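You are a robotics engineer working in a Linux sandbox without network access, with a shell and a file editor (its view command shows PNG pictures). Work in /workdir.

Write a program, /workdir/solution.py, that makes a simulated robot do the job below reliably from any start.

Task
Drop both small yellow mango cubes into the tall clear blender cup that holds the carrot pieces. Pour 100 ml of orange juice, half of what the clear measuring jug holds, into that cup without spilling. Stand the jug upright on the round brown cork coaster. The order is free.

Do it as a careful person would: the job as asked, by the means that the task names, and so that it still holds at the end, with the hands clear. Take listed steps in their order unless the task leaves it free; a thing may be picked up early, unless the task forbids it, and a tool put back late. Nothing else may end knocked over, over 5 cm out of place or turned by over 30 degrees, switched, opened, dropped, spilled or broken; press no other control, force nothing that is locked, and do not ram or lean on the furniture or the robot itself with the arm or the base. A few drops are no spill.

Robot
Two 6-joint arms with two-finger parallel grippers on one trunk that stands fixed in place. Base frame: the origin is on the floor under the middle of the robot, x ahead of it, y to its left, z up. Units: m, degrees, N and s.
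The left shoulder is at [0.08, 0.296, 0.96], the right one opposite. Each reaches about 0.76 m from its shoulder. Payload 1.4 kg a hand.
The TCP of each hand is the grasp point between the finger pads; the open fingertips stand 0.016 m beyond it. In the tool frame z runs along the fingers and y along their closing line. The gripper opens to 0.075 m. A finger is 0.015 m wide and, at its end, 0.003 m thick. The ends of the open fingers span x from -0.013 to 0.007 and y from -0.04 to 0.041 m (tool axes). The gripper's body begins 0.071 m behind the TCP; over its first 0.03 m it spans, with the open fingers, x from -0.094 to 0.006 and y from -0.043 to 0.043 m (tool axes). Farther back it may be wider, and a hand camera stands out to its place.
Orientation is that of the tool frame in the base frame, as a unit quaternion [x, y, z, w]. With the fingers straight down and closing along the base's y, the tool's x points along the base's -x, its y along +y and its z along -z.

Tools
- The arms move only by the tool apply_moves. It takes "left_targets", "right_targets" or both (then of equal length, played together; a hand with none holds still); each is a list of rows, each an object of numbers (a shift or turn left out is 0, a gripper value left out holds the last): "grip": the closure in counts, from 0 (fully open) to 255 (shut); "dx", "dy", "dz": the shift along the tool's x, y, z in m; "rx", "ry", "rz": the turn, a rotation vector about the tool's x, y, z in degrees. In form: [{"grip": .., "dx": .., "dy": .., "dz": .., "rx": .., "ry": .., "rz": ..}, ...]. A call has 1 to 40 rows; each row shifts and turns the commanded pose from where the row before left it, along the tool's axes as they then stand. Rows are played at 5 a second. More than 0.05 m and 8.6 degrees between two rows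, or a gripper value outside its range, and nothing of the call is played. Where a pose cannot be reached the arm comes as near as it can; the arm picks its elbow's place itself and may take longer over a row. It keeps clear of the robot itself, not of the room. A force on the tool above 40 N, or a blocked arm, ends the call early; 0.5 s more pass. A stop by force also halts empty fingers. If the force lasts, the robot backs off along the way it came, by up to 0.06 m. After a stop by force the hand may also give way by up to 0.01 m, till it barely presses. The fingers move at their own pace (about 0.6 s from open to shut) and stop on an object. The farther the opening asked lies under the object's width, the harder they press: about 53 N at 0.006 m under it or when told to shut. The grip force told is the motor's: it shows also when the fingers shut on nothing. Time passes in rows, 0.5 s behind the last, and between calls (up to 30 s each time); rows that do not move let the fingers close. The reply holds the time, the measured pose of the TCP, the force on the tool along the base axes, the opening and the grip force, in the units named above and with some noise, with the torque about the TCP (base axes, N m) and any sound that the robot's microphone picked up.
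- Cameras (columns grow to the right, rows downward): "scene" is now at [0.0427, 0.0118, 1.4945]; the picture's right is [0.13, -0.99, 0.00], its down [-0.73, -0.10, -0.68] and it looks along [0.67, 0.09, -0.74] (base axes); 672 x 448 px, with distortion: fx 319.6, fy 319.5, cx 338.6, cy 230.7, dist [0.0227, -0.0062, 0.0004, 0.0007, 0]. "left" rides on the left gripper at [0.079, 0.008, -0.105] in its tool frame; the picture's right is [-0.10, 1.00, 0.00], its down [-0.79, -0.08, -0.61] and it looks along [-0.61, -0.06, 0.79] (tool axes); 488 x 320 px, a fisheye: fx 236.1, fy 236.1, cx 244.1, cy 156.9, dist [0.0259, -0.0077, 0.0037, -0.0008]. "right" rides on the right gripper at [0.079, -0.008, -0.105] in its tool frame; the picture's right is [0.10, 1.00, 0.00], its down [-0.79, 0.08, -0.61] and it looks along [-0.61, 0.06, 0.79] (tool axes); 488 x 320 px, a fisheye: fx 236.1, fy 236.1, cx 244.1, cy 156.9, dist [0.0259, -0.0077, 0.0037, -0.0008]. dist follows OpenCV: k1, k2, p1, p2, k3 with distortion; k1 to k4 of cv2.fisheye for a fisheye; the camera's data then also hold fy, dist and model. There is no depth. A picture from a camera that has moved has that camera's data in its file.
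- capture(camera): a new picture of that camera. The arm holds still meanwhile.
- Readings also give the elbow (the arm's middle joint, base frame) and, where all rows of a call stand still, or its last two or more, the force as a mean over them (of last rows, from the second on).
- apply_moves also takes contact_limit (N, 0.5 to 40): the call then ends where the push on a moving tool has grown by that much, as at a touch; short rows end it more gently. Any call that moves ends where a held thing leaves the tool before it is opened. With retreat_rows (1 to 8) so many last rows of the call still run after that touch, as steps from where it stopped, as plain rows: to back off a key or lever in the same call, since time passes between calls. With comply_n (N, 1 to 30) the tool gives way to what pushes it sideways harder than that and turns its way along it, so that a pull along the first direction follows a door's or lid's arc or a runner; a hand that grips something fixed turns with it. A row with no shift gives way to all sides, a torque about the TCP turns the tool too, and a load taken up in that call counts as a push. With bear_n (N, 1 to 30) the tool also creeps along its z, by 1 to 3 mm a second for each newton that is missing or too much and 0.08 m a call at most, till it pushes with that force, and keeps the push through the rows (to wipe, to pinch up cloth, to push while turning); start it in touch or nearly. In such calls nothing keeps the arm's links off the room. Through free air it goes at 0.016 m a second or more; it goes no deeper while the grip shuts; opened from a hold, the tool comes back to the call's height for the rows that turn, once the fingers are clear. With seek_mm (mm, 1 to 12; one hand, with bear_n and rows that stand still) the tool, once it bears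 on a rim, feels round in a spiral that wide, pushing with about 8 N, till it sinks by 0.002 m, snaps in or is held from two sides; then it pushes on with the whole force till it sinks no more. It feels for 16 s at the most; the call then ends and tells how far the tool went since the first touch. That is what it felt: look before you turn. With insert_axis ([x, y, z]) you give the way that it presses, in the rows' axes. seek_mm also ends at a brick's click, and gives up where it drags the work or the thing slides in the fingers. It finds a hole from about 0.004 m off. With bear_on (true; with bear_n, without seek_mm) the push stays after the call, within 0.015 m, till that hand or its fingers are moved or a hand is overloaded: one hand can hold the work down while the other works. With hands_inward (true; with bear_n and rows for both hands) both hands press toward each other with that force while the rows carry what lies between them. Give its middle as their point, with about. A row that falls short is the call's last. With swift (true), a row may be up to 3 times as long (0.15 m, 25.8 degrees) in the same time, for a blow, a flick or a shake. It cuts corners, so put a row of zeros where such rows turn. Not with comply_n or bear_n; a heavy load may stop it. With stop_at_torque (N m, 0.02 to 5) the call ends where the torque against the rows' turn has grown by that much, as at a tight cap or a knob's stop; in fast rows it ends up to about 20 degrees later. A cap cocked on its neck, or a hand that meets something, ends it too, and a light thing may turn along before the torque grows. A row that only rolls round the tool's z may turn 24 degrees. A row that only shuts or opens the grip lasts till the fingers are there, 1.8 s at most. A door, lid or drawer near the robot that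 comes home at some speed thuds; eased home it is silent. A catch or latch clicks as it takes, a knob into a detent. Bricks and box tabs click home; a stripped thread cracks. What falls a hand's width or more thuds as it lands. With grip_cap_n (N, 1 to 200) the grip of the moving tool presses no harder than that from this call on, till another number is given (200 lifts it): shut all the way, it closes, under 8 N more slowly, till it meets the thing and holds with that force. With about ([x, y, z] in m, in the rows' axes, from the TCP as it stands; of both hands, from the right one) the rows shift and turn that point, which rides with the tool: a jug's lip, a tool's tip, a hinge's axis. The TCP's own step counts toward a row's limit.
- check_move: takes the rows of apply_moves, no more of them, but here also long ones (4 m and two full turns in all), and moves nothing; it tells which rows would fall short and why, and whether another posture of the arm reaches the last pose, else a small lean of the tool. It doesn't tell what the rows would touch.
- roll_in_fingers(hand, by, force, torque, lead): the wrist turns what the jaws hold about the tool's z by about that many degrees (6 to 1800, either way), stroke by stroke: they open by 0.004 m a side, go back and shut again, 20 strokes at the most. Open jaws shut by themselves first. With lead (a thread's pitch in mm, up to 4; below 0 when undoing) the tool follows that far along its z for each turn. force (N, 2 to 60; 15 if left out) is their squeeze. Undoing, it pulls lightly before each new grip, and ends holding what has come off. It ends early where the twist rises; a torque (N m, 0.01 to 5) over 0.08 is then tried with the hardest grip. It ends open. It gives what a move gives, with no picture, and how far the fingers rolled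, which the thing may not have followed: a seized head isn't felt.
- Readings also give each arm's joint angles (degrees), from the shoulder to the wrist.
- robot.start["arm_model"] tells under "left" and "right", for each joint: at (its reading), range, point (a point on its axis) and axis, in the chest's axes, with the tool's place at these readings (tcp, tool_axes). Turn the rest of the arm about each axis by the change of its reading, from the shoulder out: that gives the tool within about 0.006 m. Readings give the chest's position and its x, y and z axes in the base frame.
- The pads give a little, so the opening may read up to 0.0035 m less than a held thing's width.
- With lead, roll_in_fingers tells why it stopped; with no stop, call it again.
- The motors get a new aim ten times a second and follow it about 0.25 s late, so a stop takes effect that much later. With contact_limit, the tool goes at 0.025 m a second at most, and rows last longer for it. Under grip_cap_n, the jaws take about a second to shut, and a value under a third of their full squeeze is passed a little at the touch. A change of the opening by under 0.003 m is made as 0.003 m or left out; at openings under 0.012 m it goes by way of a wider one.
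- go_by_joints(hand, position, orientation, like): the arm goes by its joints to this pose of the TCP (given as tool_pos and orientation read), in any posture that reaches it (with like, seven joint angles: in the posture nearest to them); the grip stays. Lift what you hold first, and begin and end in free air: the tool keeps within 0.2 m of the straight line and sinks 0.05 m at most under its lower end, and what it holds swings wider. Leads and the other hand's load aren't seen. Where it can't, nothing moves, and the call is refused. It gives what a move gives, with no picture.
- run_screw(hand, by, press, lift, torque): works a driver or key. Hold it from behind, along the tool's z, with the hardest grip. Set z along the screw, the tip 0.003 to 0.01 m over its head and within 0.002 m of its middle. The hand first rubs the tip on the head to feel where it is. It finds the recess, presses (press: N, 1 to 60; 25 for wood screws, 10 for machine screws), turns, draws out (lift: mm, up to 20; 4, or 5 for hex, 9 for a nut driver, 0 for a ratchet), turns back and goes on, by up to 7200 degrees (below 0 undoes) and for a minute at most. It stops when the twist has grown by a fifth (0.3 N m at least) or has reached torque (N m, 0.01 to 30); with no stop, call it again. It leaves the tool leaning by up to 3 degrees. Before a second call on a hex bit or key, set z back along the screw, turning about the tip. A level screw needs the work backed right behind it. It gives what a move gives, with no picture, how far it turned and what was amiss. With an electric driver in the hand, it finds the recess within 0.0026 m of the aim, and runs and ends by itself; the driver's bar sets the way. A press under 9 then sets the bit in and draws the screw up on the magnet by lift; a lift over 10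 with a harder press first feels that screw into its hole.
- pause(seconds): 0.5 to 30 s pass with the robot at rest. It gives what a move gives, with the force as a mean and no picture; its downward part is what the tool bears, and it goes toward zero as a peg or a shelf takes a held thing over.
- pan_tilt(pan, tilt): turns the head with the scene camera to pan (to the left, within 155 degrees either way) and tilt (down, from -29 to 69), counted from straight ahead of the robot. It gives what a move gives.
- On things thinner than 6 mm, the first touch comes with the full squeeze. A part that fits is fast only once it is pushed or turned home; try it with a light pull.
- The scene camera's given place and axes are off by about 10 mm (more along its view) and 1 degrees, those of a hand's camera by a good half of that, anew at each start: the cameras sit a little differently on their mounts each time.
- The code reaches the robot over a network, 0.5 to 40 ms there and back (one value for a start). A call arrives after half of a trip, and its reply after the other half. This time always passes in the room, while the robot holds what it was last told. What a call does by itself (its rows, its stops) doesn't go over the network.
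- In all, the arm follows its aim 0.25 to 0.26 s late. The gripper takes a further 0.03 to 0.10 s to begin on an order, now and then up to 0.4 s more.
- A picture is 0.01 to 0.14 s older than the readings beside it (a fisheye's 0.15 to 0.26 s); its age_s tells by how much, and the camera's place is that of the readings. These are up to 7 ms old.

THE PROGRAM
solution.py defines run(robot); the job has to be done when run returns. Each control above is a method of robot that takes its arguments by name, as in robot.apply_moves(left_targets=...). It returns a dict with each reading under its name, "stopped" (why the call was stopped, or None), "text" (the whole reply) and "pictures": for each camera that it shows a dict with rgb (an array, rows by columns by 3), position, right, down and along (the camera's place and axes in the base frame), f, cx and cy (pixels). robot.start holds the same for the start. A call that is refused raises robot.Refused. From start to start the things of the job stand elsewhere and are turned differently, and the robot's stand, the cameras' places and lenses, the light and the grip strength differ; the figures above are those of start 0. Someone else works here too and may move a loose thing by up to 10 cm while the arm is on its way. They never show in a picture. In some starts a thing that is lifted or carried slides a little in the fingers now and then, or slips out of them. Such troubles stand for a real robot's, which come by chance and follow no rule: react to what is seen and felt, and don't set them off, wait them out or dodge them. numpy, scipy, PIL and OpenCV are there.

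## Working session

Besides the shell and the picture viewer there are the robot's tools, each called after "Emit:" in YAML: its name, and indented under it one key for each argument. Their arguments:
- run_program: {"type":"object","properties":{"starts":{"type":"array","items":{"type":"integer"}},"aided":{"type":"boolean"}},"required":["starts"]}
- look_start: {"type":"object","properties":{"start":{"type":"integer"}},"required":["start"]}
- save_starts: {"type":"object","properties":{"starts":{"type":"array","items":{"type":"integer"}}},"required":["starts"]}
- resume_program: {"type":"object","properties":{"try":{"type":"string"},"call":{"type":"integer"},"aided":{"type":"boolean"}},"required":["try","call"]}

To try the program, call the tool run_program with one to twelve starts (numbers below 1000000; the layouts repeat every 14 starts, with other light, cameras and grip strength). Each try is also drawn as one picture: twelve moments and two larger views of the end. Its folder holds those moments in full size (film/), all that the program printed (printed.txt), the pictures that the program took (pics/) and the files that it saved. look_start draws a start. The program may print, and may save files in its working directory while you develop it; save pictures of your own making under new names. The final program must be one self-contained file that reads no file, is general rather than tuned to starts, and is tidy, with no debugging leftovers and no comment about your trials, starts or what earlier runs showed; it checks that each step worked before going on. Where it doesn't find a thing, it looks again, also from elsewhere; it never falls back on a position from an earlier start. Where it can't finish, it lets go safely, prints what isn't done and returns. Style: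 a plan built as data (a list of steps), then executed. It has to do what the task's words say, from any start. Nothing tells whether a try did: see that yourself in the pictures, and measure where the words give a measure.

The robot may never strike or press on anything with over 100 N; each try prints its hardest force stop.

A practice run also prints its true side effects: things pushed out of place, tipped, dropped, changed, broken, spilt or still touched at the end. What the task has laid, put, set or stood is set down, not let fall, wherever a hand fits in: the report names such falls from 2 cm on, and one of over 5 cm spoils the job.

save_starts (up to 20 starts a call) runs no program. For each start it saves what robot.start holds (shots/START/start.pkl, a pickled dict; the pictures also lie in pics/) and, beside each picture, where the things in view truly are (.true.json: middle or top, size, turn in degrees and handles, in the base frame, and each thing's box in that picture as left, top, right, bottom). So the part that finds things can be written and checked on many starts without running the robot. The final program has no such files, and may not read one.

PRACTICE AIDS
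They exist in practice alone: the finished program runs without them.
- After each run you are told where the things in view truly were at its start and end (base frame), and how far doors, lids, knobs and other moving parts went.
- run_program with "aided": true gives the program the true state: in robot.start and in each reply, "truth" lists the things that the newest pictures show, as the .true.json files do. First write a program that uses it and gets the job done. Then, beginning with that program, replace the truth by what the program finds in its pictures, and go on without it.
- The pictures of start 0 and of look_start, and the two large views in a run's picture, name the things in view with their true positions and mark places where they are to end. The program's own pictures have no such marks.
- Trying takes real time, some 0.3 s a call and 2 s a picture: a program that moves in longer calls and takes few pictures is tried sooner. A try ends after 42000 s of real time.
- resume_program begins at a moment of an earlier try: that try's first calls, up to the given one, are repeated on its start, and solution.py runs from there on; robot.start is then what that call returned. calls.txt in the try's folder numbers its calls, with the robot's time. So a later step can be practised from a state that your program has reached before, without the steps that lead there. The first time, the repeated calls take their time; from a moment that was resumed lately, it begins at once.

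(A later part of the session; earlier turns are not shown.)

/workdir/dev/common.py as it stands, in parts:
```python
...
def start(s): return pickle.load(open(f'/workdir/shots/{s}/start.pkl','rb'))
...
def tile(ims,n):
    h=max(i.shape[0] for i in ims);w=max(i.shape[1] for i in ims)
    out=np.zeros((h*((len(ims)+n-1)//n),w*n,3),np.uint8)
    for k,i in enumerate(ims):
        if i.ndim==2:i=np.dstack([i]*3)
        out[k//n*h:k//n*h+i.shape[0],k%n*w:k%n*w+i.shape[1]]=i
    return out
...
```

View /workdir/pics/z.png

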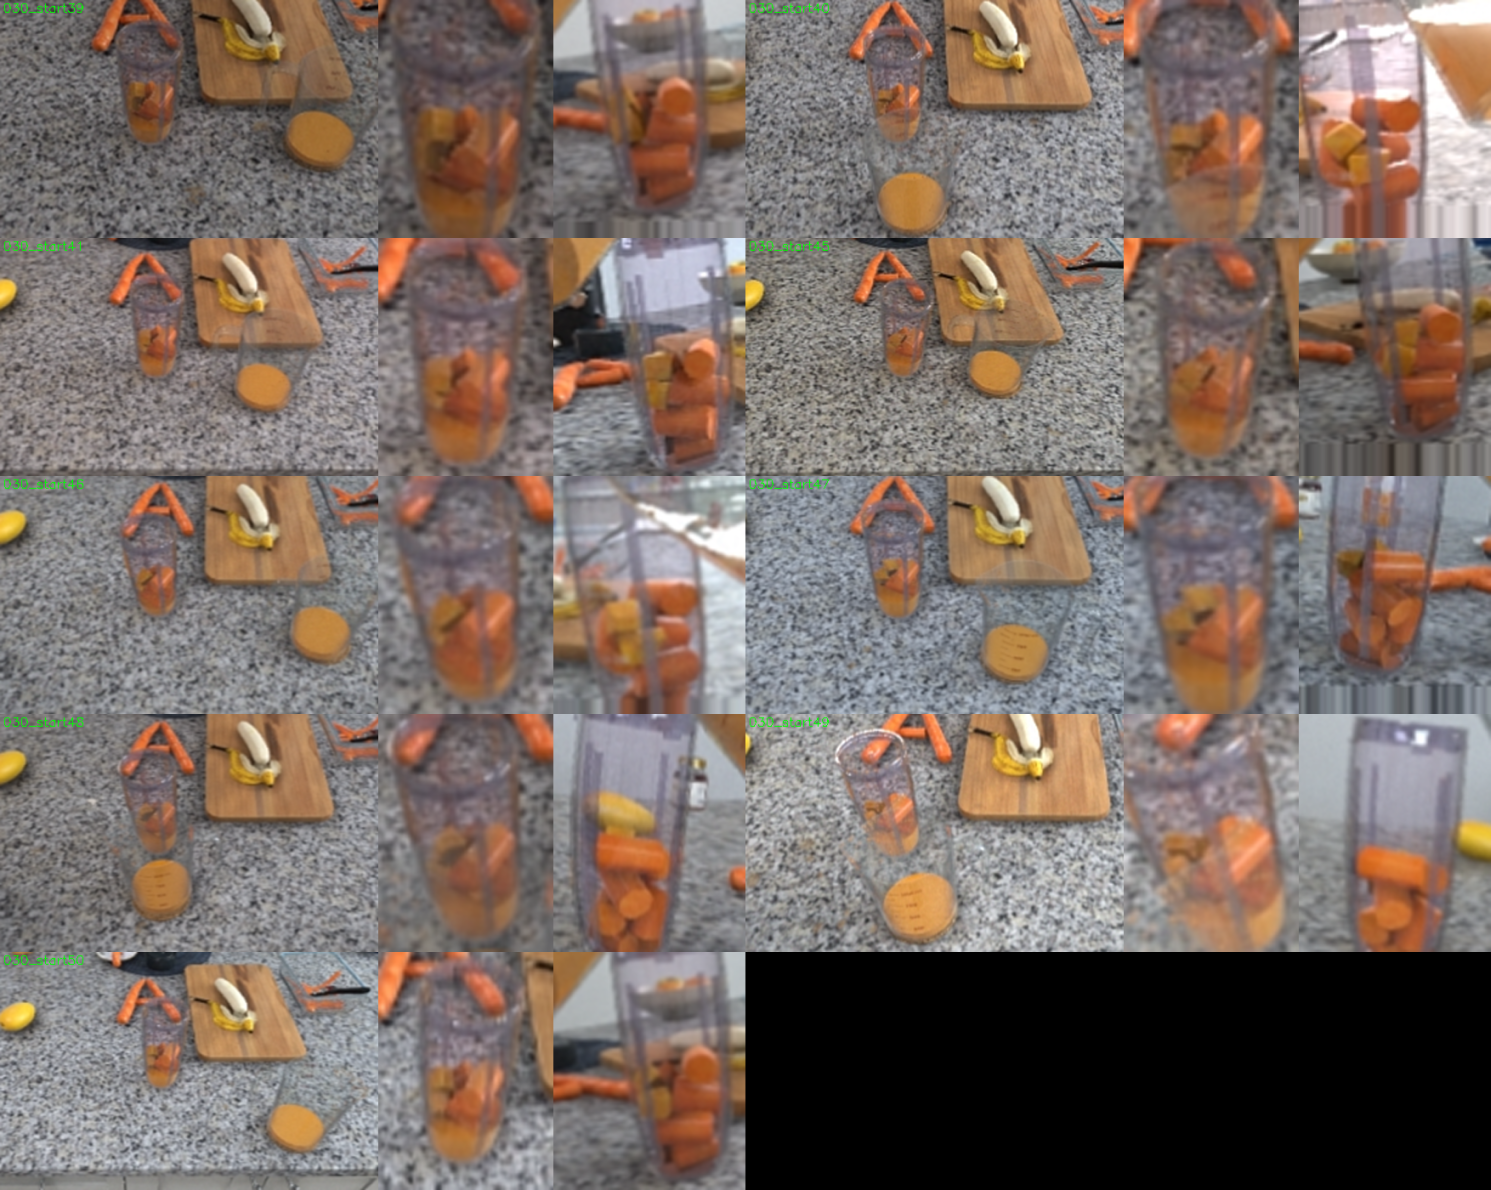

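```bash
cd /workdir && md5sum solution.py dev/old/solution_final_a.py && wc -l solution.py && ls && ls -d */*start40* 2>/dev/null; find . -maxdepth 3 -name '*030_start40*'
```

```text
18410038895f6a92ffddb7dbb7c6831f  solution.py
18410038895f6a92ffddb7dbb7c6831f  dev/old/solution_final_a.py
1579 solution.py
__pycache__
dev
pics
runs
shots
solution.py
start0
runs/030_start40
./runs/030_start40
```

```bash
cd /workdir && wc -l dev/parts/*.py && grep -n "def pick_cube" -A75 solution.py
```

```text
  167 dev/parts/10_head.py
  214 dev/parts/20_view.py
  266 dev/parts/30_find.py
  227 dev/parts/40_arm.py
  664 dev/parts/50_job.py
   41 dev/parts/60_plan.py
 1579 total
1132:    def pick_cube(self, cube, eye):
1133-        """Take the cube that was seen from eye at about this place."""
1134-        block, planes = pose(np.eye(3), cube), np.zeros((0, 4))
1135-        self.tried.append(cube)
1136-
1137-        def look(within):
1138-            nonlocal block, planes
1139-            sight = sight_cube(arm.look(), block[:3, 3], within)
1140-            if sight is not None:
1141-                planes = np.r_[planes, sight]
1142-                block, miss = fit_block(planes, eye, cube)
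1143-            if sight is None or miss > .0016 or not TABLE < block[2, 3] < TABLE + .08:
1144-                raise Trouble('the mango cube is not where it seemed to be')
1145-
1146-        arm, grasp = self.cube_grasp(block, self.arms, aligned=False)
1147-        arm.grip(PINCH)
1148-        arm.travel(arm.stand_off(grasp, .045, .085))
1149-        look(.04)
1150-        arm, grasp = self.cube_grasp(block, self.arms)
1151-        hold = grasp[:3, 3] - block[:3, 3]
1152-        self.park(but=arm)
1153-        arm.grip(PINCH)
1154-        arm.travel(arm.stand_off(grasp, .01, .045))
1155-        arm.settle(arm.stand_off(grasp, .003, .022), .004)
1156-        look(.01)
1157-        grasp = pose(grasp[:3, :3], block[:3, 3] + hold)
1158-        arm.settle(grasp)
1159-        width = arm.grip(0, 3, np.arange(.0324, .012, -.00324))
1160-        arm.follow([arm.stand_off(grasp, .005, .03), arm.stand_off(grasp, .015, .05)], .012)
1161-        if not .009 < width < .035 or arm.sense('opening') < .009:
1162-            raise Trouble('the fingers did not get the mango cube')
1163-        arm.cube = grasp
1164-
1165-    def drop_cube(self):
1166-        view = self.survey()
1167-        if all(arm.cube is None for arm in self.arms):
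1168-            cube, view = self.seek('a mango cube', lambda v: next(iter(self.loose_cubes(v)), None), view)
1169-            self.pick_cube(cube, view.T[:3, 3])
1170-        arm = next(arm for arm in self.arms if arm.cube is not None)
1171-        above = self.over_cup(arm, .055)
1172-        if above is None:
1173-            self.put_cube_back(arm)
1174-            raise Trouble(f'the blender cup is out of the {self.side} arm\'s reach')
1175-        beside = shifted(above, [-.06, .09 * np.sign(arm.cube[1, 3] - self.cup[1]), 0])     # over bare counter
1176-        if arm.room(beside) > ROOM and arm.clearance(beside) > CLEAR:
1177-            arm.travel(beside)
1178-        arm.travel(above)
1179-        if not self.cup_is_unmoved([arm.look(), self.overview()]):
1180-            raise Trouble('the blender cup has moved')
1181-        arm.settle(pose(above[:3, :3], at(self.cup, TABLE + CUP_H + .027)), .004)
1182-        if arm.sense('opening') < .007:
1183-            raise Trouble('the mango cube slipped out on the way')
1184-        arm.grip(PINCH)
1185-        arm.cube = None
1186-        self.dropped += 1
1187-        arm.follow([above], .015)
1188-
1189-    def put_cube_back(self, arm):
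1190-        arm.travel(arm.stand_off(arm.cube, .01, .045))
1191-        arm.follow([shifted(arm.cube, .004 * UP)], .01)
1192-        arm.grip(PINCH)
1193-        arm.follow([arm.stand_off(arm.cube, .01, .05)], .015)
1194-        arm.cube = None
1195-
1196-    def cubes_are_in(self):
1197-        if self.dropped < 2 or any(arm.cube is not None for arm in self.arms):
1198-            return False
1199-        views = itertools.chain([self.survey()], self.viewpoints() if self.slipped else [])
1200-        return not any(map(self.loose_cubes, views))
1201-
1202-    # ------------------------------------------------------------ choosing how to move the jug
1203-
1204-    def ease(self, arm, grasp, jugs):
1205-        """How easily an arm can take or leave the jug at these poses: 1 is well, under 0 not at all."""
1206-        tools = np.array(jugs) @ grasp
1207-        high = tools.copy()
```

```bash
cd /workdir && ls runs/030_start40 && cat runs/030_start40/printed.txt && sed -n 1,80p runs/030_start40/calls.txt | cut -c1-260
```

```text
calls.txt
film
film.png
pics
printed.txt
solution.py
Trying to pour 100 ml of juice into the blender cup: the blender cup has moved.
Cubes dropped: 2. Juice poured, as seen in the jug: 108 ml.
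1 0.1 s capture
2 3.0 s apply_moves
3 3.0 s capture
4 5.0 s apply_moves
5 5.0 s capture
6 5.2 s capture
7 8.1 s apply_moves
8 8.1 s capture
9 10.1 s apply_moves
10 10.1 s capture
11 11.5 s pan_tilt
12 11.5 s capture
13 15.3 s capture
14 16.0 s capture
15 16.5 s capture
16 20.2 s apply_moves
17 20.2 s capture
18 23.6 s apply_moves
19 25.4 s apply_moves
20 29.6 s apply_moves
21 29.6 s capture
22 33.0 s apply_moves
23 34.7 s apply_moves
24 35.9 s apply_moves
25 35.9 s capture
26 37.9 s apply_moves
27 39.1 s apply_moves
28 40.2 s apply_moves
29 41.4 s apply_moves
30 44.7 s apply_moves
31 46.6 s apply_moves
32 49.5 s apply_moves
33 51.3 s apply_moves
34 51.3 s capture
35 51.8 s capture
36 53.8 s apply_moves
37 54.9 s apply_moves
38 56.1 s apply_moves
39 57.4 s apply_moves
40 62.9 s apply_moves
41 62.9 s capture
42 63.4 s capture
43 63.9 s capture
44 67.6 s apply_moves
45 67.6 s capture
46 71.1 s apply_moves
47 76.3 s apply_moves
48 76.4 s capture
49 79.3 s apply_moves
50 80.8 s apply_moves
51 82.2 s apply_moves
52 82.2 s capture
53 84.2 s apply_moves
54 85.3 s apply_moves
55 86.5 s apply_moves
56 87.6 s apply_moves
57 91.1 s apply_moves
58 93.0 s apply_moves
59 96.3 s apply_moves
60 98.1 s apply_moves
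61 98.1 s capture
62 98.7 s capture
63 100.4 s apply_moves
64 101.7 s apply_moves
65 102.8 s apply_moves
66 103.9 s apply_moves
67 105.3 s apply_moves
68 110.5 s apply_moves
69 110.5 s capture
70 110.9 s capture
71 111.3 s capture
72 114.9 s apply_moves
73 115.0 s capture
74 118.3 s apply_moves
75 119.0 s capture
76 119.4 s capture
77 119.7 s capture
78 123.2 s apply_moves
79 123.2 s capture
80 126.5 s apply_moves
```

```bash
cd /workdir && cat dev/parts/10_head.py dev/parts/40_arm.py
```

```text
"""Drop the mango cubes into the blender cup, pour in 100 ml of juice, stand the jug on the coaster.

The head camera's picture of the speckled counter serves as a map. Each hand picture is matched to
it, which tells where that hand truly is. All places below are in the frame of that map.
"""
import heapq
import itertools
import re
from collections import namedtuple
from contextlib import suppress

import cv2
import numpy as np
from numpy.linalg import inv, norm
from scipy import ndimage
from scipy.optimize import brentq, least_squares
from scipy.spatial.transform import Rotation

UP = np.array([0., 0., 1.])
TABLE = .9
BOARD = TABLE + .021
COASTER_R, COASTER_H = .05, .006
CUP_R, CUP_H = .044, .19
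JUG_H, JUG_FLOOR = .145, .0037
LIP = np.array([-.068, 0, JUG_H])       # the jug's frame: origin under its middle, x toward the handle
CUBE = .022
POUR_ML = 100


class Trouble(Exception):
    """A step did not work out."""


class Missing(Trouble):
    """A thing shows from no viewpoint."""


# ---------------------------------------------------------------- geometry

def rot(v):
    return cv2.Rodrigues(np.asarray(v, float))[0]


def spin(axis, degrees):
    return rot(np.asarray(axis, float) * np.radians(degrees))


def toward(degrees):
    a = np.radians(degrees)
    return np.stack([np.cos(a), np.sin(a), 0 * a], -1)


def bearing(v):
    return np.degrees(np.arctan2(v[1], v[0]))


def wrap(degrees):
    return (degrees + 180) % 360 - 180


def at(p, z):
    return np.array([p[0], p[1], z])


def pose(R, p):
    T = np.eye(4)
    T[:3, :3], T[:3, 3] = R, p
    return T


def aim(heading, pitch):
    """Tool axes with the fingers toward a heading, pitched below level, closing horizontally."""
    return spin(UP, heading) @ spin([0, 1, 0], pitch + 90)


def put(T, X):
    return np.asarray(X) @ T[:3, :3].T + T[:3, 3]


def shifted(T, d):
    return pose(T[:3, :3], T[:3, 3] + d)


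def nudged(T, v):
    return pose(rot(v[3:]) @ T[:3, :3], T[:3, 3] + v[:3])


def gap(A, B):
    """The nudge that takes pose B to pose A."""
    return np.r_[A[:3, 3] - B[:3, 3], Rotation.from_matrix(A[:3, :3] @ B[:3, :3].T).as_rotvec()]


def line(A, B, step=.015, turn=5.):
    """Evenly spaced poses after A, up to B."""
    d = gap(B, A)
    n = int(max(norm(d[:3]) / step, np.degrees(norm(d[3:])) / turn)) + 1
    part = np.arange(1, n + 1)[:, None] / n * d
    out = np.tile(A, (n, 1, 1))
    out[:, :3, :3] = Rotation.from_rotvec(part[:, 3:]).as_matrix() @ A[:3, :3]
    out[:, :3, 3] += part[:, :3]
    return out


def ring(r, z, n=48):
    return r * toward(np.arange(n) * 360 / n) + z * UP


def jug_r(z):
    """The jug's inner radius at a height over its foot."""
    return .0474 + .074 * z


class Kinematics:
    """One arm in closed form. Angles: swing, shoulder, elbow, wrist pitch, wrist yaw, roll."""

    def __init__(self, start, side):
        model, chest = start['arm_model'][side], np.array(start['chest position'])
        point, axis, now = np.array(model['point']) + chest, np.array(model['axis']), np.radians(model['at'])
        centre = point[5] + axis[5] * (axis[5] @ (point[6] - point[5]))
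        self.base = at(point[0], point[1, 2])
        self.out = norm(point[1] - self.base)
        self.links = norm([point[3] - point[1], point[4] - point[3], centre - point[4]], axis=1)
        self.crook = np.arccos((point[4, 2] - point[3, 2]) / self.links[1]) - now[1] - now[3]
        self.wrist = np.array(model['tool_axes']) @ (centre - model['tcp'] - chest)
        limits = np.radians(model['range'])
        limits[0] = np.sort(limits[0] * axis[0, 2])
        limits[5] -= np.pi / 2
        self.low, self.high = limits[[0, 1, 3, 4, 5, 6]].T

    def solve(self, T, offset=np.zeros(6)):
        """Joint angles for tool poses, and the degrees left to the nearest limit if they read less by an offset."""
        R, (upper, fore, link) = T[..., :3, :3], self.links
        W = T[..., :3, 3] + R @ self.wrist - self.base
        swing = np.arctan2(W[..., 1], W[..., 0])
        c, s = np.cos(swing)[..., None], np.sin(swing)[..., None]
        ahead, left = c * R[..., 0, :] + s * R[..., 1, :], c * R[..., 1, :] - s * R[..., 0, :]
        lean = np.arctan2(-R[..., 2, 2], ahead[..., 2]) + np.pi / 2
        r = np.hypot(W[..., 0], W[..., 1]) - self.out - link * np.sin(lean)
        z = W[..., 2] - link * np.cos(lean)
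        bend = np.arccos(np.clip((r * r + z * z - upper ** 2 - fore ** 2) / (2 * upper * fore), -1, 1))
        shoulder = np.arctan2(r, z) - np.arctan2(fore * np.sin(bend), upper + fore * np.cos(bend))
        elbow = bend - self.crook
        q = np.stack([swing, shoulder, elbow, lean - shoulder - elbow, np.arcsin(np.clip(left[..., 2], -1, 1)),
                      np.arctan2(left[..., 0], left[..., 1])], -1)
        room = np.degrees(np.minimum(q - offset - self.low, self.high - q + offset).min(-1))
        return q, np.minimum(room, np.degrees(bend - max(offset[2], 0)) - 12)

    def tool(self, q):
        Z, lean = rot(UP * q[0]), np.array([q[1], q[1] + q[2] + self.crook, q[1] + q[2] + q[3]])
        W = self.base + Z @ [self.out + self.links @ np.sin(lean), 0, self.links @ np.cos(lean)]
        R = Z @ rot([0, lean[2], 0]) @ rot([-q[4], 0, 0]) @ rot(UP * q[5])
        return pose(R, W - R @ self.wrist)

    def forearm(self, q):
        """Points from the elbow to the wrist."""
        a, b = q[..., 1, None], q[..., 1, None] + q[..., 2, None] + self.crook
        run = np.linspace(0, self.links[1], 4)
        r = self.out + self.links[0] * np.sin(a) + run * np.sin(b)
        z = self.links[0] * np.cos(a) + run * np.cos(b)
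        return self.base + np.stack([r * np.cos(q[..., 0, None]), r * np.sin(q[..., 0, None]), z], -1)

    def jacobian(self, T):
        q = self.solve(T)[0]
        here = self.tool(q)
        return np.array([gap(self.tool(q + d), here) for d in 1e-4 * np.eye(6)]).T / 1e-4


# ---------------------------------------------------------------- the arms

HAND = np.array([[-.002, .02, .002, .012], [-.002, -.02, .002, .012], [-.017, .028, -.03, .024],
                 [-.017, -.028, -.03, .024], [-.02, .03, -.068, .03], [-.02, -.03, -.068, .03],
                 [-.068, .03, -.07, .03], [-.068, -.03, -.07, .03], [-.044, 0, -.115, .045],
                 [-.044, 0, -.166, .05], [-.1, 0, -.166, .04], [.035, 0, -.125, .015],
                 [.087, 0, -.115, .026]])       # balls (x, y, z, r) round fingers, wrist and, last, the camera
PINCH = .046                        # the opening with which the fingers come down round a mango cube
EDGES = [np.linspace(a, b, 8) for y in (PINCH / 2, CUBE / 2) for a, b in (
    ([.003, y, .016], [.0065, y + .028, -.062]), ([0, y, .012], [-.083, y, -.071]),
    ([-.094, 0, -.071], [-.094, .043, -.071]), ([-.094, .043, -.071], [.0065, y + .028, -.062]))]
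SLIM_HAND = np.r_[[[x, side * y, z, 0] for x, y, z in np.concatenate(EDGES) for side in (1, -1)],
                  HAND[8:] + [0, 0, 0, .008]]   # the same, with the very edges of the fingers and the gripper's body
TIP = np.array([.006, 0, .016])     # the lowest point of the fingers when they point down and ahead
JUG_BALLS = np.array([[0, 0, .055, .055], [0, 0, .105, .064], [.088, 0, .05, .02], [.088, 0, .11, .02],
                      [-.058, 0, .135, .014]])
GIVE = np.radians([0, 2.2, 3.8, 17, 17, 15])    # how far each joint yields to the full jug, per metre of lever
ROOM, CLEAR = 4, .025                           # degrees kept from joint limits, metres kept from things


class Arm:
    """One arm: takes poses in the map's frame and allows for how far it truly lies from its readings."""

    def __init__(self, job, side):
        self.job, self.side, self.kin = job, side, Kinematics(job.reading, side)
        self.sign = 1 if side == 'left' else -1
        self.command = self.goal = self.read()
        self.mount = self.told_mount = inv(self.command) @ View(job.reading['pictures'][side]).told
        self.bias = np.zeros(12)        # six joint offsets, then a shift and a turn of the tool
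        self.doubt = np.diag(np.repeat([.035, .008, .012], [6, 3, 3]) ** 2)
        self.cube = None                # the tool pose at which it took the cube that it holds
        self.jug = None                 # the jug's pose in the tool frame while this hand has it
        self.load = 0.                  # the weight that it bears, in full jugs
        self.trim = np.zeros(6)         # what steering has added to the joints' aims
        self.home = pose(aim(-10 * self.sign, 56), [.24, .47 * self.sign, 1.11])

    def sense(self, name):
        return np.array(self.job.reading[f'{self.side}_{name}'])

    def read(self):
        return pose(Rotation.from_quat(self.sense('orientation')).as_matrix(), self.sense('tool_pos'))

    def _effect(self, T):
        return np.c_[self.kin.jacobian(T), np.eye(6)]

    def where(self):
        T = self.read()
        return nudged(T, self._effect(T) @ self.bias)

    def as_read(self, T):
        return nudged(T, -self._effect(nudged(T, -self._effect(T) @ self.bias)) @ self.bias)

    def is_home(self):
        return norm(gap(self.where(), self.home)[:3]) < .04

    def snap(self):
        view = View(self.job.robot.capture(camera=self.side)['pictures'][self.side])
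        view.read = view.told @ inv(self.told_mount)
        return view

    def place(self, view):
        """Give a picture of this hand its true pose, as far as the map shows it."""
        view.told = view.read @ self.mount
        view.T = nudged(view.read, self._effect(view.read) @ self.bias) @ self.mount
        return self.job.map.locate(view)

    def learn(self, view):
        """Update the bias from a located picture (a Kalman step)."""
        H = self._effect(view.read)
        P = self.doubt + np.diag(np.repeat([.007, .001, .002], [6, 3, 3]) ** 2)
        gain = P @ H.T @ inv(H @ P @ H.T + np.diag(np.repeat([.0003, .001], 3) ** 2))
        self.bias = self.bias + gain @ (gap(view.T @ inv(self.mount), view.read) - H @ self.bias)
        self.doubt = P - gain @ H @ P

    def look(self):
        view = self.snap()
        if self.place(view):
            self.learn(view)
        return view

    def _send(self, rows, aims, **options):
        """Play rows that lead through these aims, and keep track of the command if they end early."""
        reply = self.job.reading = self.job.robot.apply_moves(**{f'{self.side}_targets': rows}, **options)
        short = re.search(r'row (\d+):.*?short by ([\d.]+) m and ([\d.]+)', reply['text'])
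        self.command, now = aims[-1], self.read()
        if reply['stopped']:
            self.command = now
        elif short:
            T = aims[int(short[1]) - 1]
            self.command = pose((now if float(short[3]) else T)[:3, :3], (now if float(short[2]) else T)[:3, 3])
        else:
            return
        self.goal, self.trim = self.where(), np.zeros(6)
        raise Trouble(reply['stopped'] or f'the {self.side} arm fell short')

    def _aim_for(self, T):
        """The command that brings the tool to T, against the sag under its load."""
        T = self.as_read(T)
        q = self.kin.solve(T)[0] + self.trim
        if self.load:
            lever = T[:3, :3] @ put(self.jug, .045 * UP)
            q = q + self.load * GIVE * (self.kin.jacobian(T).T @ np.r_[UP, np.cross(lever, UP)])
        q[2] = max(q[2], np.radians(9) - self.kin.crook)
        return self.kin.tool(np.clip(q, self.kin.low + .01, self.kin.high - .01))

    def follow(self, poses, step=.03, turn=7., rest=0):
        """Go through these poses in straight lines, easing in and out, by at most step and turn a row."""
        path = np.concatenate([line(A, B) for A, B in zip([self.goal] + list(poses), poses)])
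        aims = [self.command] + [self._aim_for(T) for T in path]
        hops = np.array([gap(B, A) for A, B in zip(aims, aims[1:])])
        run = np.r_[0, np.cumsum(np.maximum(norm(hops[:, :3], axis=1) / step,
                                            np.degrees(norm(hops[:, 3:], axis=1)) / turn) + 1e-9)]
        count = int(run[-1]) + 3
        pace = np.minimum(np.minimum(np.arange(count), np.arange(count)[::-1]) + 1, 3)
        places = np.interp(np.cumsum(pace) / pace.sum() * run[-1], run, np.arange(len(run))) * (1 - 1e-9)
        aims = [nudged(aims[int(k)], hops[int(k)] * (k % 1)) for k in np.r_[places, [places[-1]] * rest]]
        steps = [gap(inv(A) @ B, np.eye(4)) for A, B in zip([self.command] + aims, aims)]
        rows = [dict(zip(('dx', 'dy', 'dz', 'rx', 'ry', 'rz'), np.r_[d[:3], np.degrees(d[3:])].tolist()))
                for d in steps]
        for i in range(0, len(rows), 40):
            self._send(rows[i:i + 40], aims[i:i + 40])
        self.goal = path[-1]

    def steer(self, gain):
        """Add to the joints' aims a share of what they lag behind the goal."""
        most = .024 + .04 * self.load
        lag = self.kin.solve(self.as_read(self.goal))[0] - self.kin.solve(self.read())[0]
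        self.trim = np.clip(self.trim + gain * lag, -most, most)

    def settle(self, T, within=.0018):
        """Go to T, and push on against the joints' friction and sag until the tool is there."""
        self.follow([T], .01, 3)
        for _ in range(3):
            off = gap(self.as_read(T), self.read())
            if norm(off[:3]) < within and norm(off[3:]) < 7 * within:
                break
            self.steer(.9)
            self.follow([T], .01, 3)

    def grip(self, opening, force=200, via=()):
        """Bring the fingers to an opening, by way of others that slow them; returns the opening that they reach."""
        if not opening or abs(self.sense('opening') - opening) > .004:
            rows = [{'grip': round(255 * (1 - width / .075))} for width in (*via, opening)] + [{'dz': 0.}]
            with suppress(Trouble):
                self._send(rows, [self.command] * len(rows), grip_cap_n=force)
        if opening and self.sense('opening') < opening - .006:
            raise Trouble(f'the {self.side} fingers did not open')
        return float(self.sense('opening'))

    def shut(self):
        """Close the empty fingers, so that they hide less of the camera's view."""
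        if self.sense('opening') > .003:
            self.grip(0, 10)

    def balls(self, T, jug=None, hand=HAND):
        """Balls round the hand, what it holds and the forearm, at tool poses: their middles and radii."""
        own = hand if jug is None else np.r_[hand, np.c_[put(jug, JUG_BALLS[:, :3]), JUG_BALLS[:, 3]]]
        middles = own[:, :3] @ np.swapaxes(T[..., :3, :3], -1, -2) + T[..., None, :3, 3]
        return np.concatenate([middles, self.kin.forearm(self.kin.solve(T)[0])], -2), np.r_[own[:, 3], [.05] * 4]

    def room(self, T):
        """The degrees left to the nearest joint limit at tool poses."""
        T = np.array(T)
        T[..., :3, 3] -= self.bias[6:9]
        T[..., :3, :3] = rot(-self.bias[9:]) @ T[..., :3, :3]
        return self.kin.solve(T, self.bias[:6])[1]

    def stand_off(self, T, away, high):
        """A pose so far behind and above T, with the fingers raised as far as the arm's reach demands."""
        ahead = bearing(T[:3, 2])
        poses = np.array([pose(spin(toward(ahead - 90), up) @ T[:3, :3], T[:3, 3] + high * UP - away * toward(ahead))
                          for up in range(30)])
        return poses[np.minimum(self.room(poses), ROOM + 1).argmax()]

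    def clearance(self, T, jug=None):
        other = self.job.other(self)
        balls = self.balls(T, jug)
        return np.minimum(self.job.clearance(*balls), balls_apart(*balls, *other.balls(other.where(), other.jug)))

    def route(self, goal):
        """The poses of a short clear way to the goal (A* over a lattice); a held jug stays upright."""
        nodes = [self.goal, goal]
        for T, back, rise in itertools.product(nodes[:2], (0, .05, .12), (0, .04, .1)):
            nodes.append(shifted(T, rise * UP - back * toward(bearing(T[:3, 2]))))
        for swing, far, z in itertools.product(range(-75, 76, 15), (.28, .38, .48, .56), (1.02, 1.07, 1.125, 1.18)):
            turns = [aim(swing, 20), aim(swing, 45)] if self.jug is None else \
                [spin(UP, swing + off - bearing(goal[:3, 2])) @ goal[:3, :3] for off in (-30, 0, 30)]
            nodes += [pose(R, at(self.kin.base + far * toward(swing), z)) for R in turns]
        nodes = np.array(nodes)
        room, clear = self.room(nodes), self.clearance(nodes, self.jug)

        def allowed(poses):
            """Near the two ends, as little leeway will do as they have themselves."""
            away = norm(poses[:, None, :3, 3] - nodes[:2, :3, 3], axis=-1)
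            need = np.minimum(CLEAR, (clear[:2] - .004 + .2 * away).min(1))
            return (self.room(poses) > min(ROOM, *room[:2] - 1)) & (self.clearance(poses, self.jug) > need)

        def length(a, b):
            d = gap(nodes[a], nodes[b])
            return norm(d[:3]) + .1 * norm(d[3:]) + .03

        usable, done, queue = np.flatnonzero(allowed(nodes)), set(), [(0, 0, [0])]
        while queue:
            _, spent, way = heapq.heappop(queue)
            if way[-1] in done or len(way) > 1 and not allowed(line(nodes[way[-2]], nodes[way[-1]])).all():
                continue
            if way[-1] == 1:
                return nodes[way[1:]]
            done.add(way[-1])
            for i in set(usable) - done:
                cost = spent + length(way[-1], i)
                heapq.heappush(queue, (cost + (i != 1) * length(i, 1), cost, way + [i]))
        raise Trouble(f'the {self.side} arm has no clear way')

    def travel(self, goal):
        self.trim = np.zeros(6)
        self.follow(self.route(goal), *((.03, 7) if self.jug is None else (.018, 5)))

    def carry(self, jug):
        self.travel(jug @ inv(self.jug))


def balls_apart(middles, radii, others, their_radii):
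    """The least gap between each set of balls and one other set."""
    return (norm(middles[..., None, :] - others, axis=-1) - radii[:, None] - their_radii).min((-1, -2))
```

```bash
cd /workdir && cat > solution.py <<'EOF'
def run(robot):
    s = robot.start
    for k in s:
        if 'opening' in k or 'finger_force' in k or k.endswith('_force') or k in ('stopped',):
            print(k, s[k])
EOF
```

```text
(no output)
```

Emit:
resume_program:
  try: "030_start40"
  call: 30

```text
start 40: the program ran to its end; ended at 45 s after 0 calls; force stops 0; side effects: mango cube is still touched; picture: runs/031_start40/film.png
truly, at the start (base frame, m): mango piece middle [0.644, -0.175, 0.933], turned 59.0 degrees; blender cup middle [0.58, 0.049, 0.995], turned -90.0 degrees; mango piece middle [0.717, -0.244, 0.932], turned 142.0 degrees; measuring jug middle [0.618, 0.231, 0.972], turned 108.0 degrees; coaster middle [0.428, 0.021, 0.903], turned 15.0 degrees; top island utensil unit drawer middle [0.602, 0.38, 0.78], slid to 0.0 (shut 0.0, open 0.475); carrot piece middle [0.571, 0.054, 0.938], turned -39.0 degrees; carrot piece middle [0.572, 0.049, 0.915], turned 5.0 degrees; carrot piece middle [0.573, 0.043, 0.961], turned -5.0 degrees; carrot piece middle [0.594, 0.053, 0.914], turned 5.0 degrees; carrot piece middle [0.598, 0.06, 0.964], turned 22.0 degrees; right island crockery cupboard door middle [0.404, -0.319, 0.511], turned to 0.0 degrees (shut 0.0, open 108.0); carrot piece middle [0.573, 0.036, 0.985], turned 64.0 degrees; carrot piece middle [0.592, 0.034, 0.941], turned 12.0 degrees; second island utensil unit drawer middle [0.602, 0.38, 0.636], slid to 0.0 (shut 0.0, open 0.475)
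truly, at the end (base frame, m): mango piece middle [0.643, -0.174, 0.934], turned 58.0 degrees; blender cup middle [0.58, 0.049, 0.995], turned -90.0 degrees; mango piece middle [0.717, -0.244, 0.932], turned 142.0 degrees; measuring jug middle [0.618, 0.231, 0.972], turned 108.0 degrees; coaster middle [0.428, 0.021, 0.903], turned 15.0 degrees; banana peel middle [0.782, -0.116, 0.936], turned -90.0 degrees; foot end of the peeled banana middle [0.788, -0.158, 0.942], turned 104.0 degrees; lower middle banana chunk middle [0.824, -0.15, 0.94], turned 104.0 degrees; chopping board middle [0.83, -0.163, 0.911], turned -90.0 degrees; carrot piece middle [0.592, 0.034, 0.941], turned 12.0 degrees; upper middle banana chunk middle [0.861, -0.141, 0.938], turned 104.0 degrees; carrot piece middle [0.573, 0.036, 0.985], turned 64.0 degrees; carrot piece middle [0.573, 0.043, 0.961], turned -5.0 degrees; carrot piece middle [0.594, 0.053, 0.914], turned 5.0 degrees; carrot piece middle [0.572, 0.049, 0.915], turned 5.0 degrees; carrot piece middle [0.571, 0.054, 0.938], turned -39.0 degrees
truly, parts that move: top island utensil unit drawer slides from 0 (shut) to 475 (open) mm: 0 at the start, 0 to 0 on the way, 0 at the end; right island crockery cupboard door turns from 0 (shut) to 108 (open) degrees: 0 at the start, 0 to 0 on the way, 0 at the end; second island utensil unit drawer slides from 0 (shut) to 475 (open) mm: 0 at the start, 0 to 0 on the way, 0 at the end
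stopped None
left_force [0.4, -2.4, -1.9]
left_opening 0.0751
left_finger_force 0.0
right_force [8.3, -0.2, 2.0]
right_opening 0.0192
right_finger_force 6.5
```

Emit:
resume_program:
  try: "030_start40"
  call: 57

```text
start 40: the program ran to its end; ended at 91 s after 0 calls; force stops 0; side effects: mango cube broken; mango cube is still touched; picture: runs/032_start40/film.png
truly, at the start (base frame, m): mango piece middle [0.644, -0.175, 0.933], turned 59.0 degrees; blender cup middle [0.58, 0.049, 0.995], turned -90.0 degrees; mango piece middle [0.717, -0.244, 0.932], turned 142.0 degrees; measuring jug middle [0.618, 0.231, 0.972], turned 108.0 degrees; coaster middle [0.428, 0.021, 0.903], turned 15.0 degrees; top island utensil unit drawer middle [0.602, 0.38, 0.78], slid to 0.0 (shut 0.0, open 0.475); carrot piece middle [0.571, 0.054, 0.938], turned -39.0 degrees; carrot piece middle [0.572, 0.049, 0.915], turned 5.0 degrees; carrot piece middle [0.573, 0.043, 0.961], turned -5.0 degrees; carrot piece middle [0.594, 0.053, 0.914], turned 5.0 degrees; carrot piece middle [0.598, 0.06, 0.964], turned 22.0 degrees; right island crockery cupboard door middle [0.404, -0.319, 0.511], turned to 0.0 degrees (shut 0.0, open 108.0); carrot piece middle [0.573, 0.036, 0.985], turned 64.0 degrees; carrot piece middle [0.592, 0.034, 0.941], turned 12.0 degrees; second island utensil unit drawer middle [0.602, 0.38, 0.636], slid to 0.0 (shut 0.0, open 0.475)
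truly, at the end (base frame, m): mango piece middle [0.569, 0.075, 0.963], turned 90.0 degrees; blender cup middle [0.58, 0.049, 0.995], turned -90.0 degrees; mango piece middle [0.716, -0.247, 0.932], turned 145.0 degrees; measuring jug middle [0.618, 0.231, 0.972], turned 108.0 degrees; coaster middle [0.428, 0.021, 0.903], turned 15.0 degrees; banana peel middle [0.782, -0.116, 0.936], turned -90.0 degrees; foot end of the peeled banana middle [0.788, -0.158, 0.942], turned 104.0 degrees; chopping board middle [0.83, -0.163, 0.911], turned -90.0 degrees; lower middle banana chunk middle [0.824, -0.15, 0.94], turned 104.0 degrees; upper middle banana chunk middle [0.861, -0.141, 0.938], turned 104.0 degrees; banana tip middle [0.899, -0.128, 0.936], turned 104.0 degrees; vegetable peeler middle [0.857, -0.44, 0.943], turned -150.0 degrees; glass dish middle [0.906, -0.392, 0.934], turned -85.0 degrees; carrot peeling middle [0.935, -0.378, 0.908], turned -134.0 degrees; carrot peeling middle [0.922, -0.396, 0.927], turned -74.0 degrees; carrot piece middle [0.573, 0.036, 0.985], turned 64.0 degrees
truly, parts that move: top island utensil unit drawer slides from 0 (shut) to 475 (open) mm: 0 at the start, 0 to 0 on the way, 0 at the end; right island crockery cupboard door turns from 0 (shut) to 108 (open) degrees: 0 at the start, 0 to 0 on the way, 0 at the end; second island utensil unit drawer slides from 0 (shut) to 475 (open) mm: 0 at the start, 0 to 0 on the way, 0 at the end
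stopped None
left_force [0.5, -2.2, -1.5]
left_opening 0.0751
left_finger_force 0.0
right_force [-4.6, -1.0, 0.5]
right_opening 0.0175
right_finger_force 15.1
```

```bash
cd /workdir && cat > solution.py <<'EOF'
import numpy as np
def run(robot):
    def g(widths, cap, tail=1):
        rows = [{'grip': round(255 * (1 - w / .075))} for w in widths] + [{'dz': 0.}] * tail
        r = robot.apply_moves(right_targets=rows, grip_cap_n=cap)
        return r
    via = list(np.arange(.0324, .012, -.00324))
    ways = {'stepped3': (via + [0], 3), 'shut1': ([0], 1), 'shut3': ([0], 3), 'near_shut1': ([.028, 0], 1)}
    for name, (w, cap) in ways.items():
        out = []
        for k in range(16):
            r = g(w, cap)
            out.append(f"{r['right_opening']*1000:.1f}/{r['right_finger_force']:.1f}")
            g([.046], 200)
            robot.apply_moves(right_targets=[{'dy': [.004, -.004, -.004, .004][k % 4]}])
        print(name, ' '.join(out))
EOF
```

```text
(no output)
```

Emit:
resume_program:
  try: "030_start40"
  call: 56

```text
start 40: the program ran to its end; ended at 437 s after 192 calls; force stops 0; side effects: mango cube broken; picture: runs/033_start40/film.png
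truly, at the start (base frame, m): mango piece middle [0.644, -0.175, 0.933], turned 59.0 degrees; blender cup middle [0.58, 0.049, 0.995], turned -90.0 degrees; mango piece middle [0.717, -0.244, 0.932], turned 142.0 degrees; measuring jug middle [0.618, 0.231, 0.972], turned 108.0 degrees; coaster middle [0.428, 0.021, 0.903], turned 15.0 degrees; top island utensil unit drawer middle [0.602, 0.38, 0.78], slid to 0.0 (shut 0.0, open 0.475); carrot piece middle [0.571, 0.054, 0.938], turned -39.0 degrees; carrot piece middle [0.572, 0.049, 0.915], turned 5.0 degrees; carrot piece middle [0.573, 0.043, 0.961], turned -5.0 degrees; carrot piece middle [0.594, 0.053, 0.914], turned 5.0 degrees; carrot piece middle [0.598, 0.06, 0.964], turned 22.0 degrees; right island crockery cupboard door middle [0.404, -0.319, 0.511], turned to 0.0 degrees (shut 0.0, open 108.0); carrot piece middle [0.573, 0.036, 0.985], turned 64.0 degrees; carrot piece middle [0.592, 0.034, 0.941], turned 12.0 degrees; second island utensil unit drawer middle [0.602, 0.38, 0.636], slid to 0.0 (shut 0.0, open 0.475)
truly, at the end (base frame, m): mango piece middle [0.577, 0.077, 0.973], turned 61.0 degrees; blender cup middle [0.58, 0.049, 0.995], turned -90.0 degrees; mango piece middle [0.728, -0.264, 0.932], turned -171.0 degrees; measuring jug middle [0.618, 0.231, 0.972], turned 108.0 degrees; coaster middle [0.428, 0.021, 0.903], turned 15.0 degrees; banana peel middle [0.782, -0.116, 0.936], turned -91.0 degrees; foot end of the peeled banana middle [0.787, -0.155, 0.942], turned 102.0 degrees; chopping board middle [0.83, -0.164, 0.911], turned -90.0 degrees; lower middle banana chunk middle [0.824, -0.148, 0.94], turned 102.0 degrees; upper middle banana chunk middle [0.861, -0.14, 0.938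], turned 102.0 degrees; banana tip middle [0.9, -0.129, 0.936], turned 102.0 degrees; vegetable peeler middle [0.857, -0.44, 0.943], turned -150.0 degrees; glass dish middle [0.906, -0.392, 0.934], turned -85.0 degrees; carrot peeling middle [0.922, -0.396, 0.927], turned -74.0 degrees; carrot piece middle [0.573, 0.036, 0.985], turned 64.0 degrees; carrot piece middle [0.573, 0.043, 0.961], turned -4.0 degrees
truly, parts that move: top island utensil unit drawer slides from 0 (shut) to 475 (open) mm: 0 at the start, 0 to 0 on the way, 0 at the end; right island crockery cupboard door turns from 0 (shut) to 108 (open) degrees: 0 at the start, 0 to 0 on the way, 0 at the end; second island utensil unit drawer slides from 0 (shut) to 475 (open) mm: 0 at the start, 0 to 0 on the way, 0 at the end
stepped3 21.6/2.8 21.9/1.9 21.3/3.0 20.5/6.2 21.3/3.7 20.5/5.8 18.9/6.0 19.7/3.6 18.9/5.9 19.7/3.7 19.2/3.4 17.3/6.3 18.9/2.8 18.4/3.7 15.4/5.4 0.0/45.0
shut1 0.0/0.1 0.0/45.2 0.0/45.2 0.0/46.0 0.0/0.1 0.0/39.2 0.0/27.3 0.0/45.3 0.0/0.0 0.0/37.8 0.0/45.2 0.0/24.9 0.0/0.1 0.0/1.1 0.0/32.6 0.0/26.0
shut3 0.0/0.1 0.0/0.0 0.0/29.2 0.0/41.0 0.0/45.1 0.0/25.8 0.0/44.9 0.0/41.4 0.0/1.3 0.0/0.0 0.0/30.9 0.0/43.6 0.0/0.0 0.0/45.1 0.0/45.8 0.0/45.7
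near_shut1 0.0/45.7 0.0/0.0 0.0/28.7 0.0/45.5 0.0/28.3 0.0/45.2 0.0/45.0 0.0/45.7 0.0/0.0 0.0/44.9 0.0/0.1 0.0/29.5 0.0/45.3 0.0/1.9 0.0/45.6 0.0/28.4
```

```bash
cd /workdir && cat > solution.py <<'EOF'
import numpy as np
def run(robot):
    def g(widths, cap, tail=1):
        rows = [{'grip': round(255 * (1 - w / .075))} for w in widths] + [{'dz': 0.}] * tail
        r = robot.apply_moves(right_targets=rows, grip_cap_n=cap)
        return r
    via = list(np.arange(.0324, .012, -.00324))
    ways = {'stepped3': (via + [0], 3), 'shut1': ([0], 1), 'shut3': ([0], 3), 'to20cap3': ([.020], 3), 'to19cap1': ([.019], 1)}
    out = {n: [] for n in ways}
    t = robot.start['clock']
    for k in range(20):
        for name, (w, cap) in ways.items():
            r = g(w, cap)
            out[name].append(f"{r['right_opening']*1000:.1f}/{r['right_finger_force']:.1f}/{r['clock']-t:.1f}")
            if r['right_opening'] < .005:
                break
            t = g([.046], 200)['clock']
        else:
            continue
        break
    for n in ways:
        print(n, ' '.join(out[n]))
EOF
```

```text
(no output)
```

Emit:
resume_program:
  try: "030_start40"
  call: 29

```text
start 40: the program ran to its end; ended at 218 s after 85 calls; force stops 0; side effects: mango cube broken; picture: runs/034_start40/film.png
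truly, at the start (base frame, m): mango piece middle [0.644, -0.175, 0.933], turned 59.0 degrees; blender cup middle [0.58, 0.049, 0.995], turned -90.0 degrees; mango piece middle [0.717, -0.244, 0.932], turned 142.0 degrees; measuring jug middle [0.618, 0.231, 0.972], turned 108.0 degrees; coaster middle [0.428, 0.021, 0.903], turned 15.0 degrees; top island utensil unit drawer middle [0.602, 0.38, 0.78], slid to 0.0 (shut 0.0, open 0.475); carrot piece middle [0.571, 0.054, 0.938], turned -39.0 degrees; carrot piece middle [0.572, 0.049, 0.915], turned 5.0 degrees; carrot piece middle [0.573, 0.043, 0.961], turned -5.0 degrees; carrot piece middle [0.594, 0.053, 0.914], turned 5.0 degrees; carrot piece middle [0.598, 0.06, 0.964], turned 22.0 degrees; right island crockery cupboard door middle [0.404, -0.319, 0.511], turned to 0.0 degrees (shut 0.0, open 108.0); carrot piece middle [0.573, 0.036, 0.985], turned 64.0 degrees; carrot piece middle [0.592, 0.034, 0.941], turned 12.0 degrees; second island utensil unit drawer middle [0.602, 0.38, 0.636], slid to 0.0 (shut 0.0, open 0.475)
truly, at the end (base frame, m): mango piece middle [0.647, -0.163, 0.933], turned 53.0 degrees; blender cup middle [0.58, 0.049, 0.995], turned -90.0 degrees; mango piece middle [0.717, -0.244, 0.932], turned 142.0 degrees; measuring jug middle [0.618, 0.231, 0.972], turned 108.0 degrees; coaster middle [0.428, 0.021, 0.903], turned 15.0 degrees; banana peel middle [0.782, -0.116, 0.936], turned -90.0 degrees; foot end of the peeled banana middle [0.788, -0.157, 0.942], turned 104.0 degrees; lower middle banana chunk middle [0.824, -0.15, 0.94], turned 104.0 degrees; chopping board middle [0.83, -0.163, 0.911], turned -90.0 degrees; carrot piece middle [0.592, 0.034, 0.941], turned 12.0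 degrees; upper middle banana chunk middle [0.861, -0.141, 0.938], turned 104.0 degrees; carrot piece middle [0.573, 0.036, 0.985], turned 64.0 degrees; carrot piece middle [0.573, 0.043, 0.961], turned -5.0 degrees; carrot piece middle [0.594, 0.053, 0.914], turned 5.0 degrees; carrot piece middle [0.572, 0.049, 0.915], turned 5.0 degrees; carrot piece middle [0.598, 0.06, 0.964], turned 22.0 degrees
truly, parts that move: top island utensil unit drawer slides from 0 (shut) to 475 (open) mm: 0 at the start, 0 to 0 on the way, 0 at the end; right island crockery cupboard door turns from 0 (shut) to 108 (open) degrees: 0 at the start, 0 to 0 on the way, 0 at the end; second island utensil unit drawer slides from 0 (shut) to 475 (open) mm: 0 at the start, 0 to 0 on the way, 0 at the end
stepped3 19.2/6.0/3.3 17.3/5.1/3.6 15.7/6.8/3.9 15.7/5.8/3.1 15.4/5.8/3.1 14.9/6.5/3.7 15.9/3.5/3.2 14.6/7.2/3.7 15.1/3.0/3.1
shut1 19.4/2.0/2.8 18.6/1.3/2.7 15.7/6.0/3.5 15.4/5.7/4.1 15.1/6.3/3.5 15.7/4.7/3.0 16.2/2.3/2.9 15.9/1.2/2.9 15.4/1.5/3.0
shut3 18.9/2.7/2.8 17.8/2.6/2.8 15.7/5.8/3.3 15.4/5.6/3.0 15.1/7.2/3.7 14.3/13.2/3.0 15.9/3.6/2.9 15.4/4.1/2.9 0.8/0.1/4.4
to20cap3 21.1/0.0/2.3 20.8/0.0/2.3 18.6/0.1/2.3 18.6/0.1/2.5 18.1/0.1/3.0 19.2/0.0/2.3 20.8/0.1/2.4 20.5/0.1/2.4
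to19cap1 19.2/2.3/2.6 18.1/1.5/2.5 17.5/0.0/2.6 17.5/0.0/2.5 18.1/0.1/2.5 18.4/0.0/2.5 18.9/0.1/2.5 17.5/0.1/2.5
```

```bash
cd /workdir && cat > solution.py <<'EOF'
import numpy as np
def run(robot):
    def g(widths, cap, tail=1):
        rows = [{'grip': round(255 * (1 - w / .075))} for w in widths] + [{'dz': 0.}] * tail
        return robot.apply_moves(right_targets=rows, grip_cap_n=cap)
    t = robot.start['clock']
    for cap, back in ((200, .004), (200, .007), (9, .004), (9, .007), (5, .004)):
        out = []
        for w in np.tile(np.arange(.042, .034, -.001), 2):
            r = g([w + back, w], cap)
            out.append(f"{(r['right_opening']-w)*1000:+.1f}/{r['clock']-t:.1f}")
            t = r['clock']
        print('air', cap, back, ' '.join(out))
    for k in range(8):
        out = []
        for w in np.arange(.027 - k * .0003, .012, -.0012):
            r = g([w + .004, w], 200)
            out.append(f"{w*1000:.1f}:{r['right_opening']*1000:.1f}/{r['right_finger_force']:.1f}")
            if r['right_finger_force'] > 2.2:
                break
        print(' '.join(out))
        g([.046], 200)
EOF
```

```text
(no output)
```

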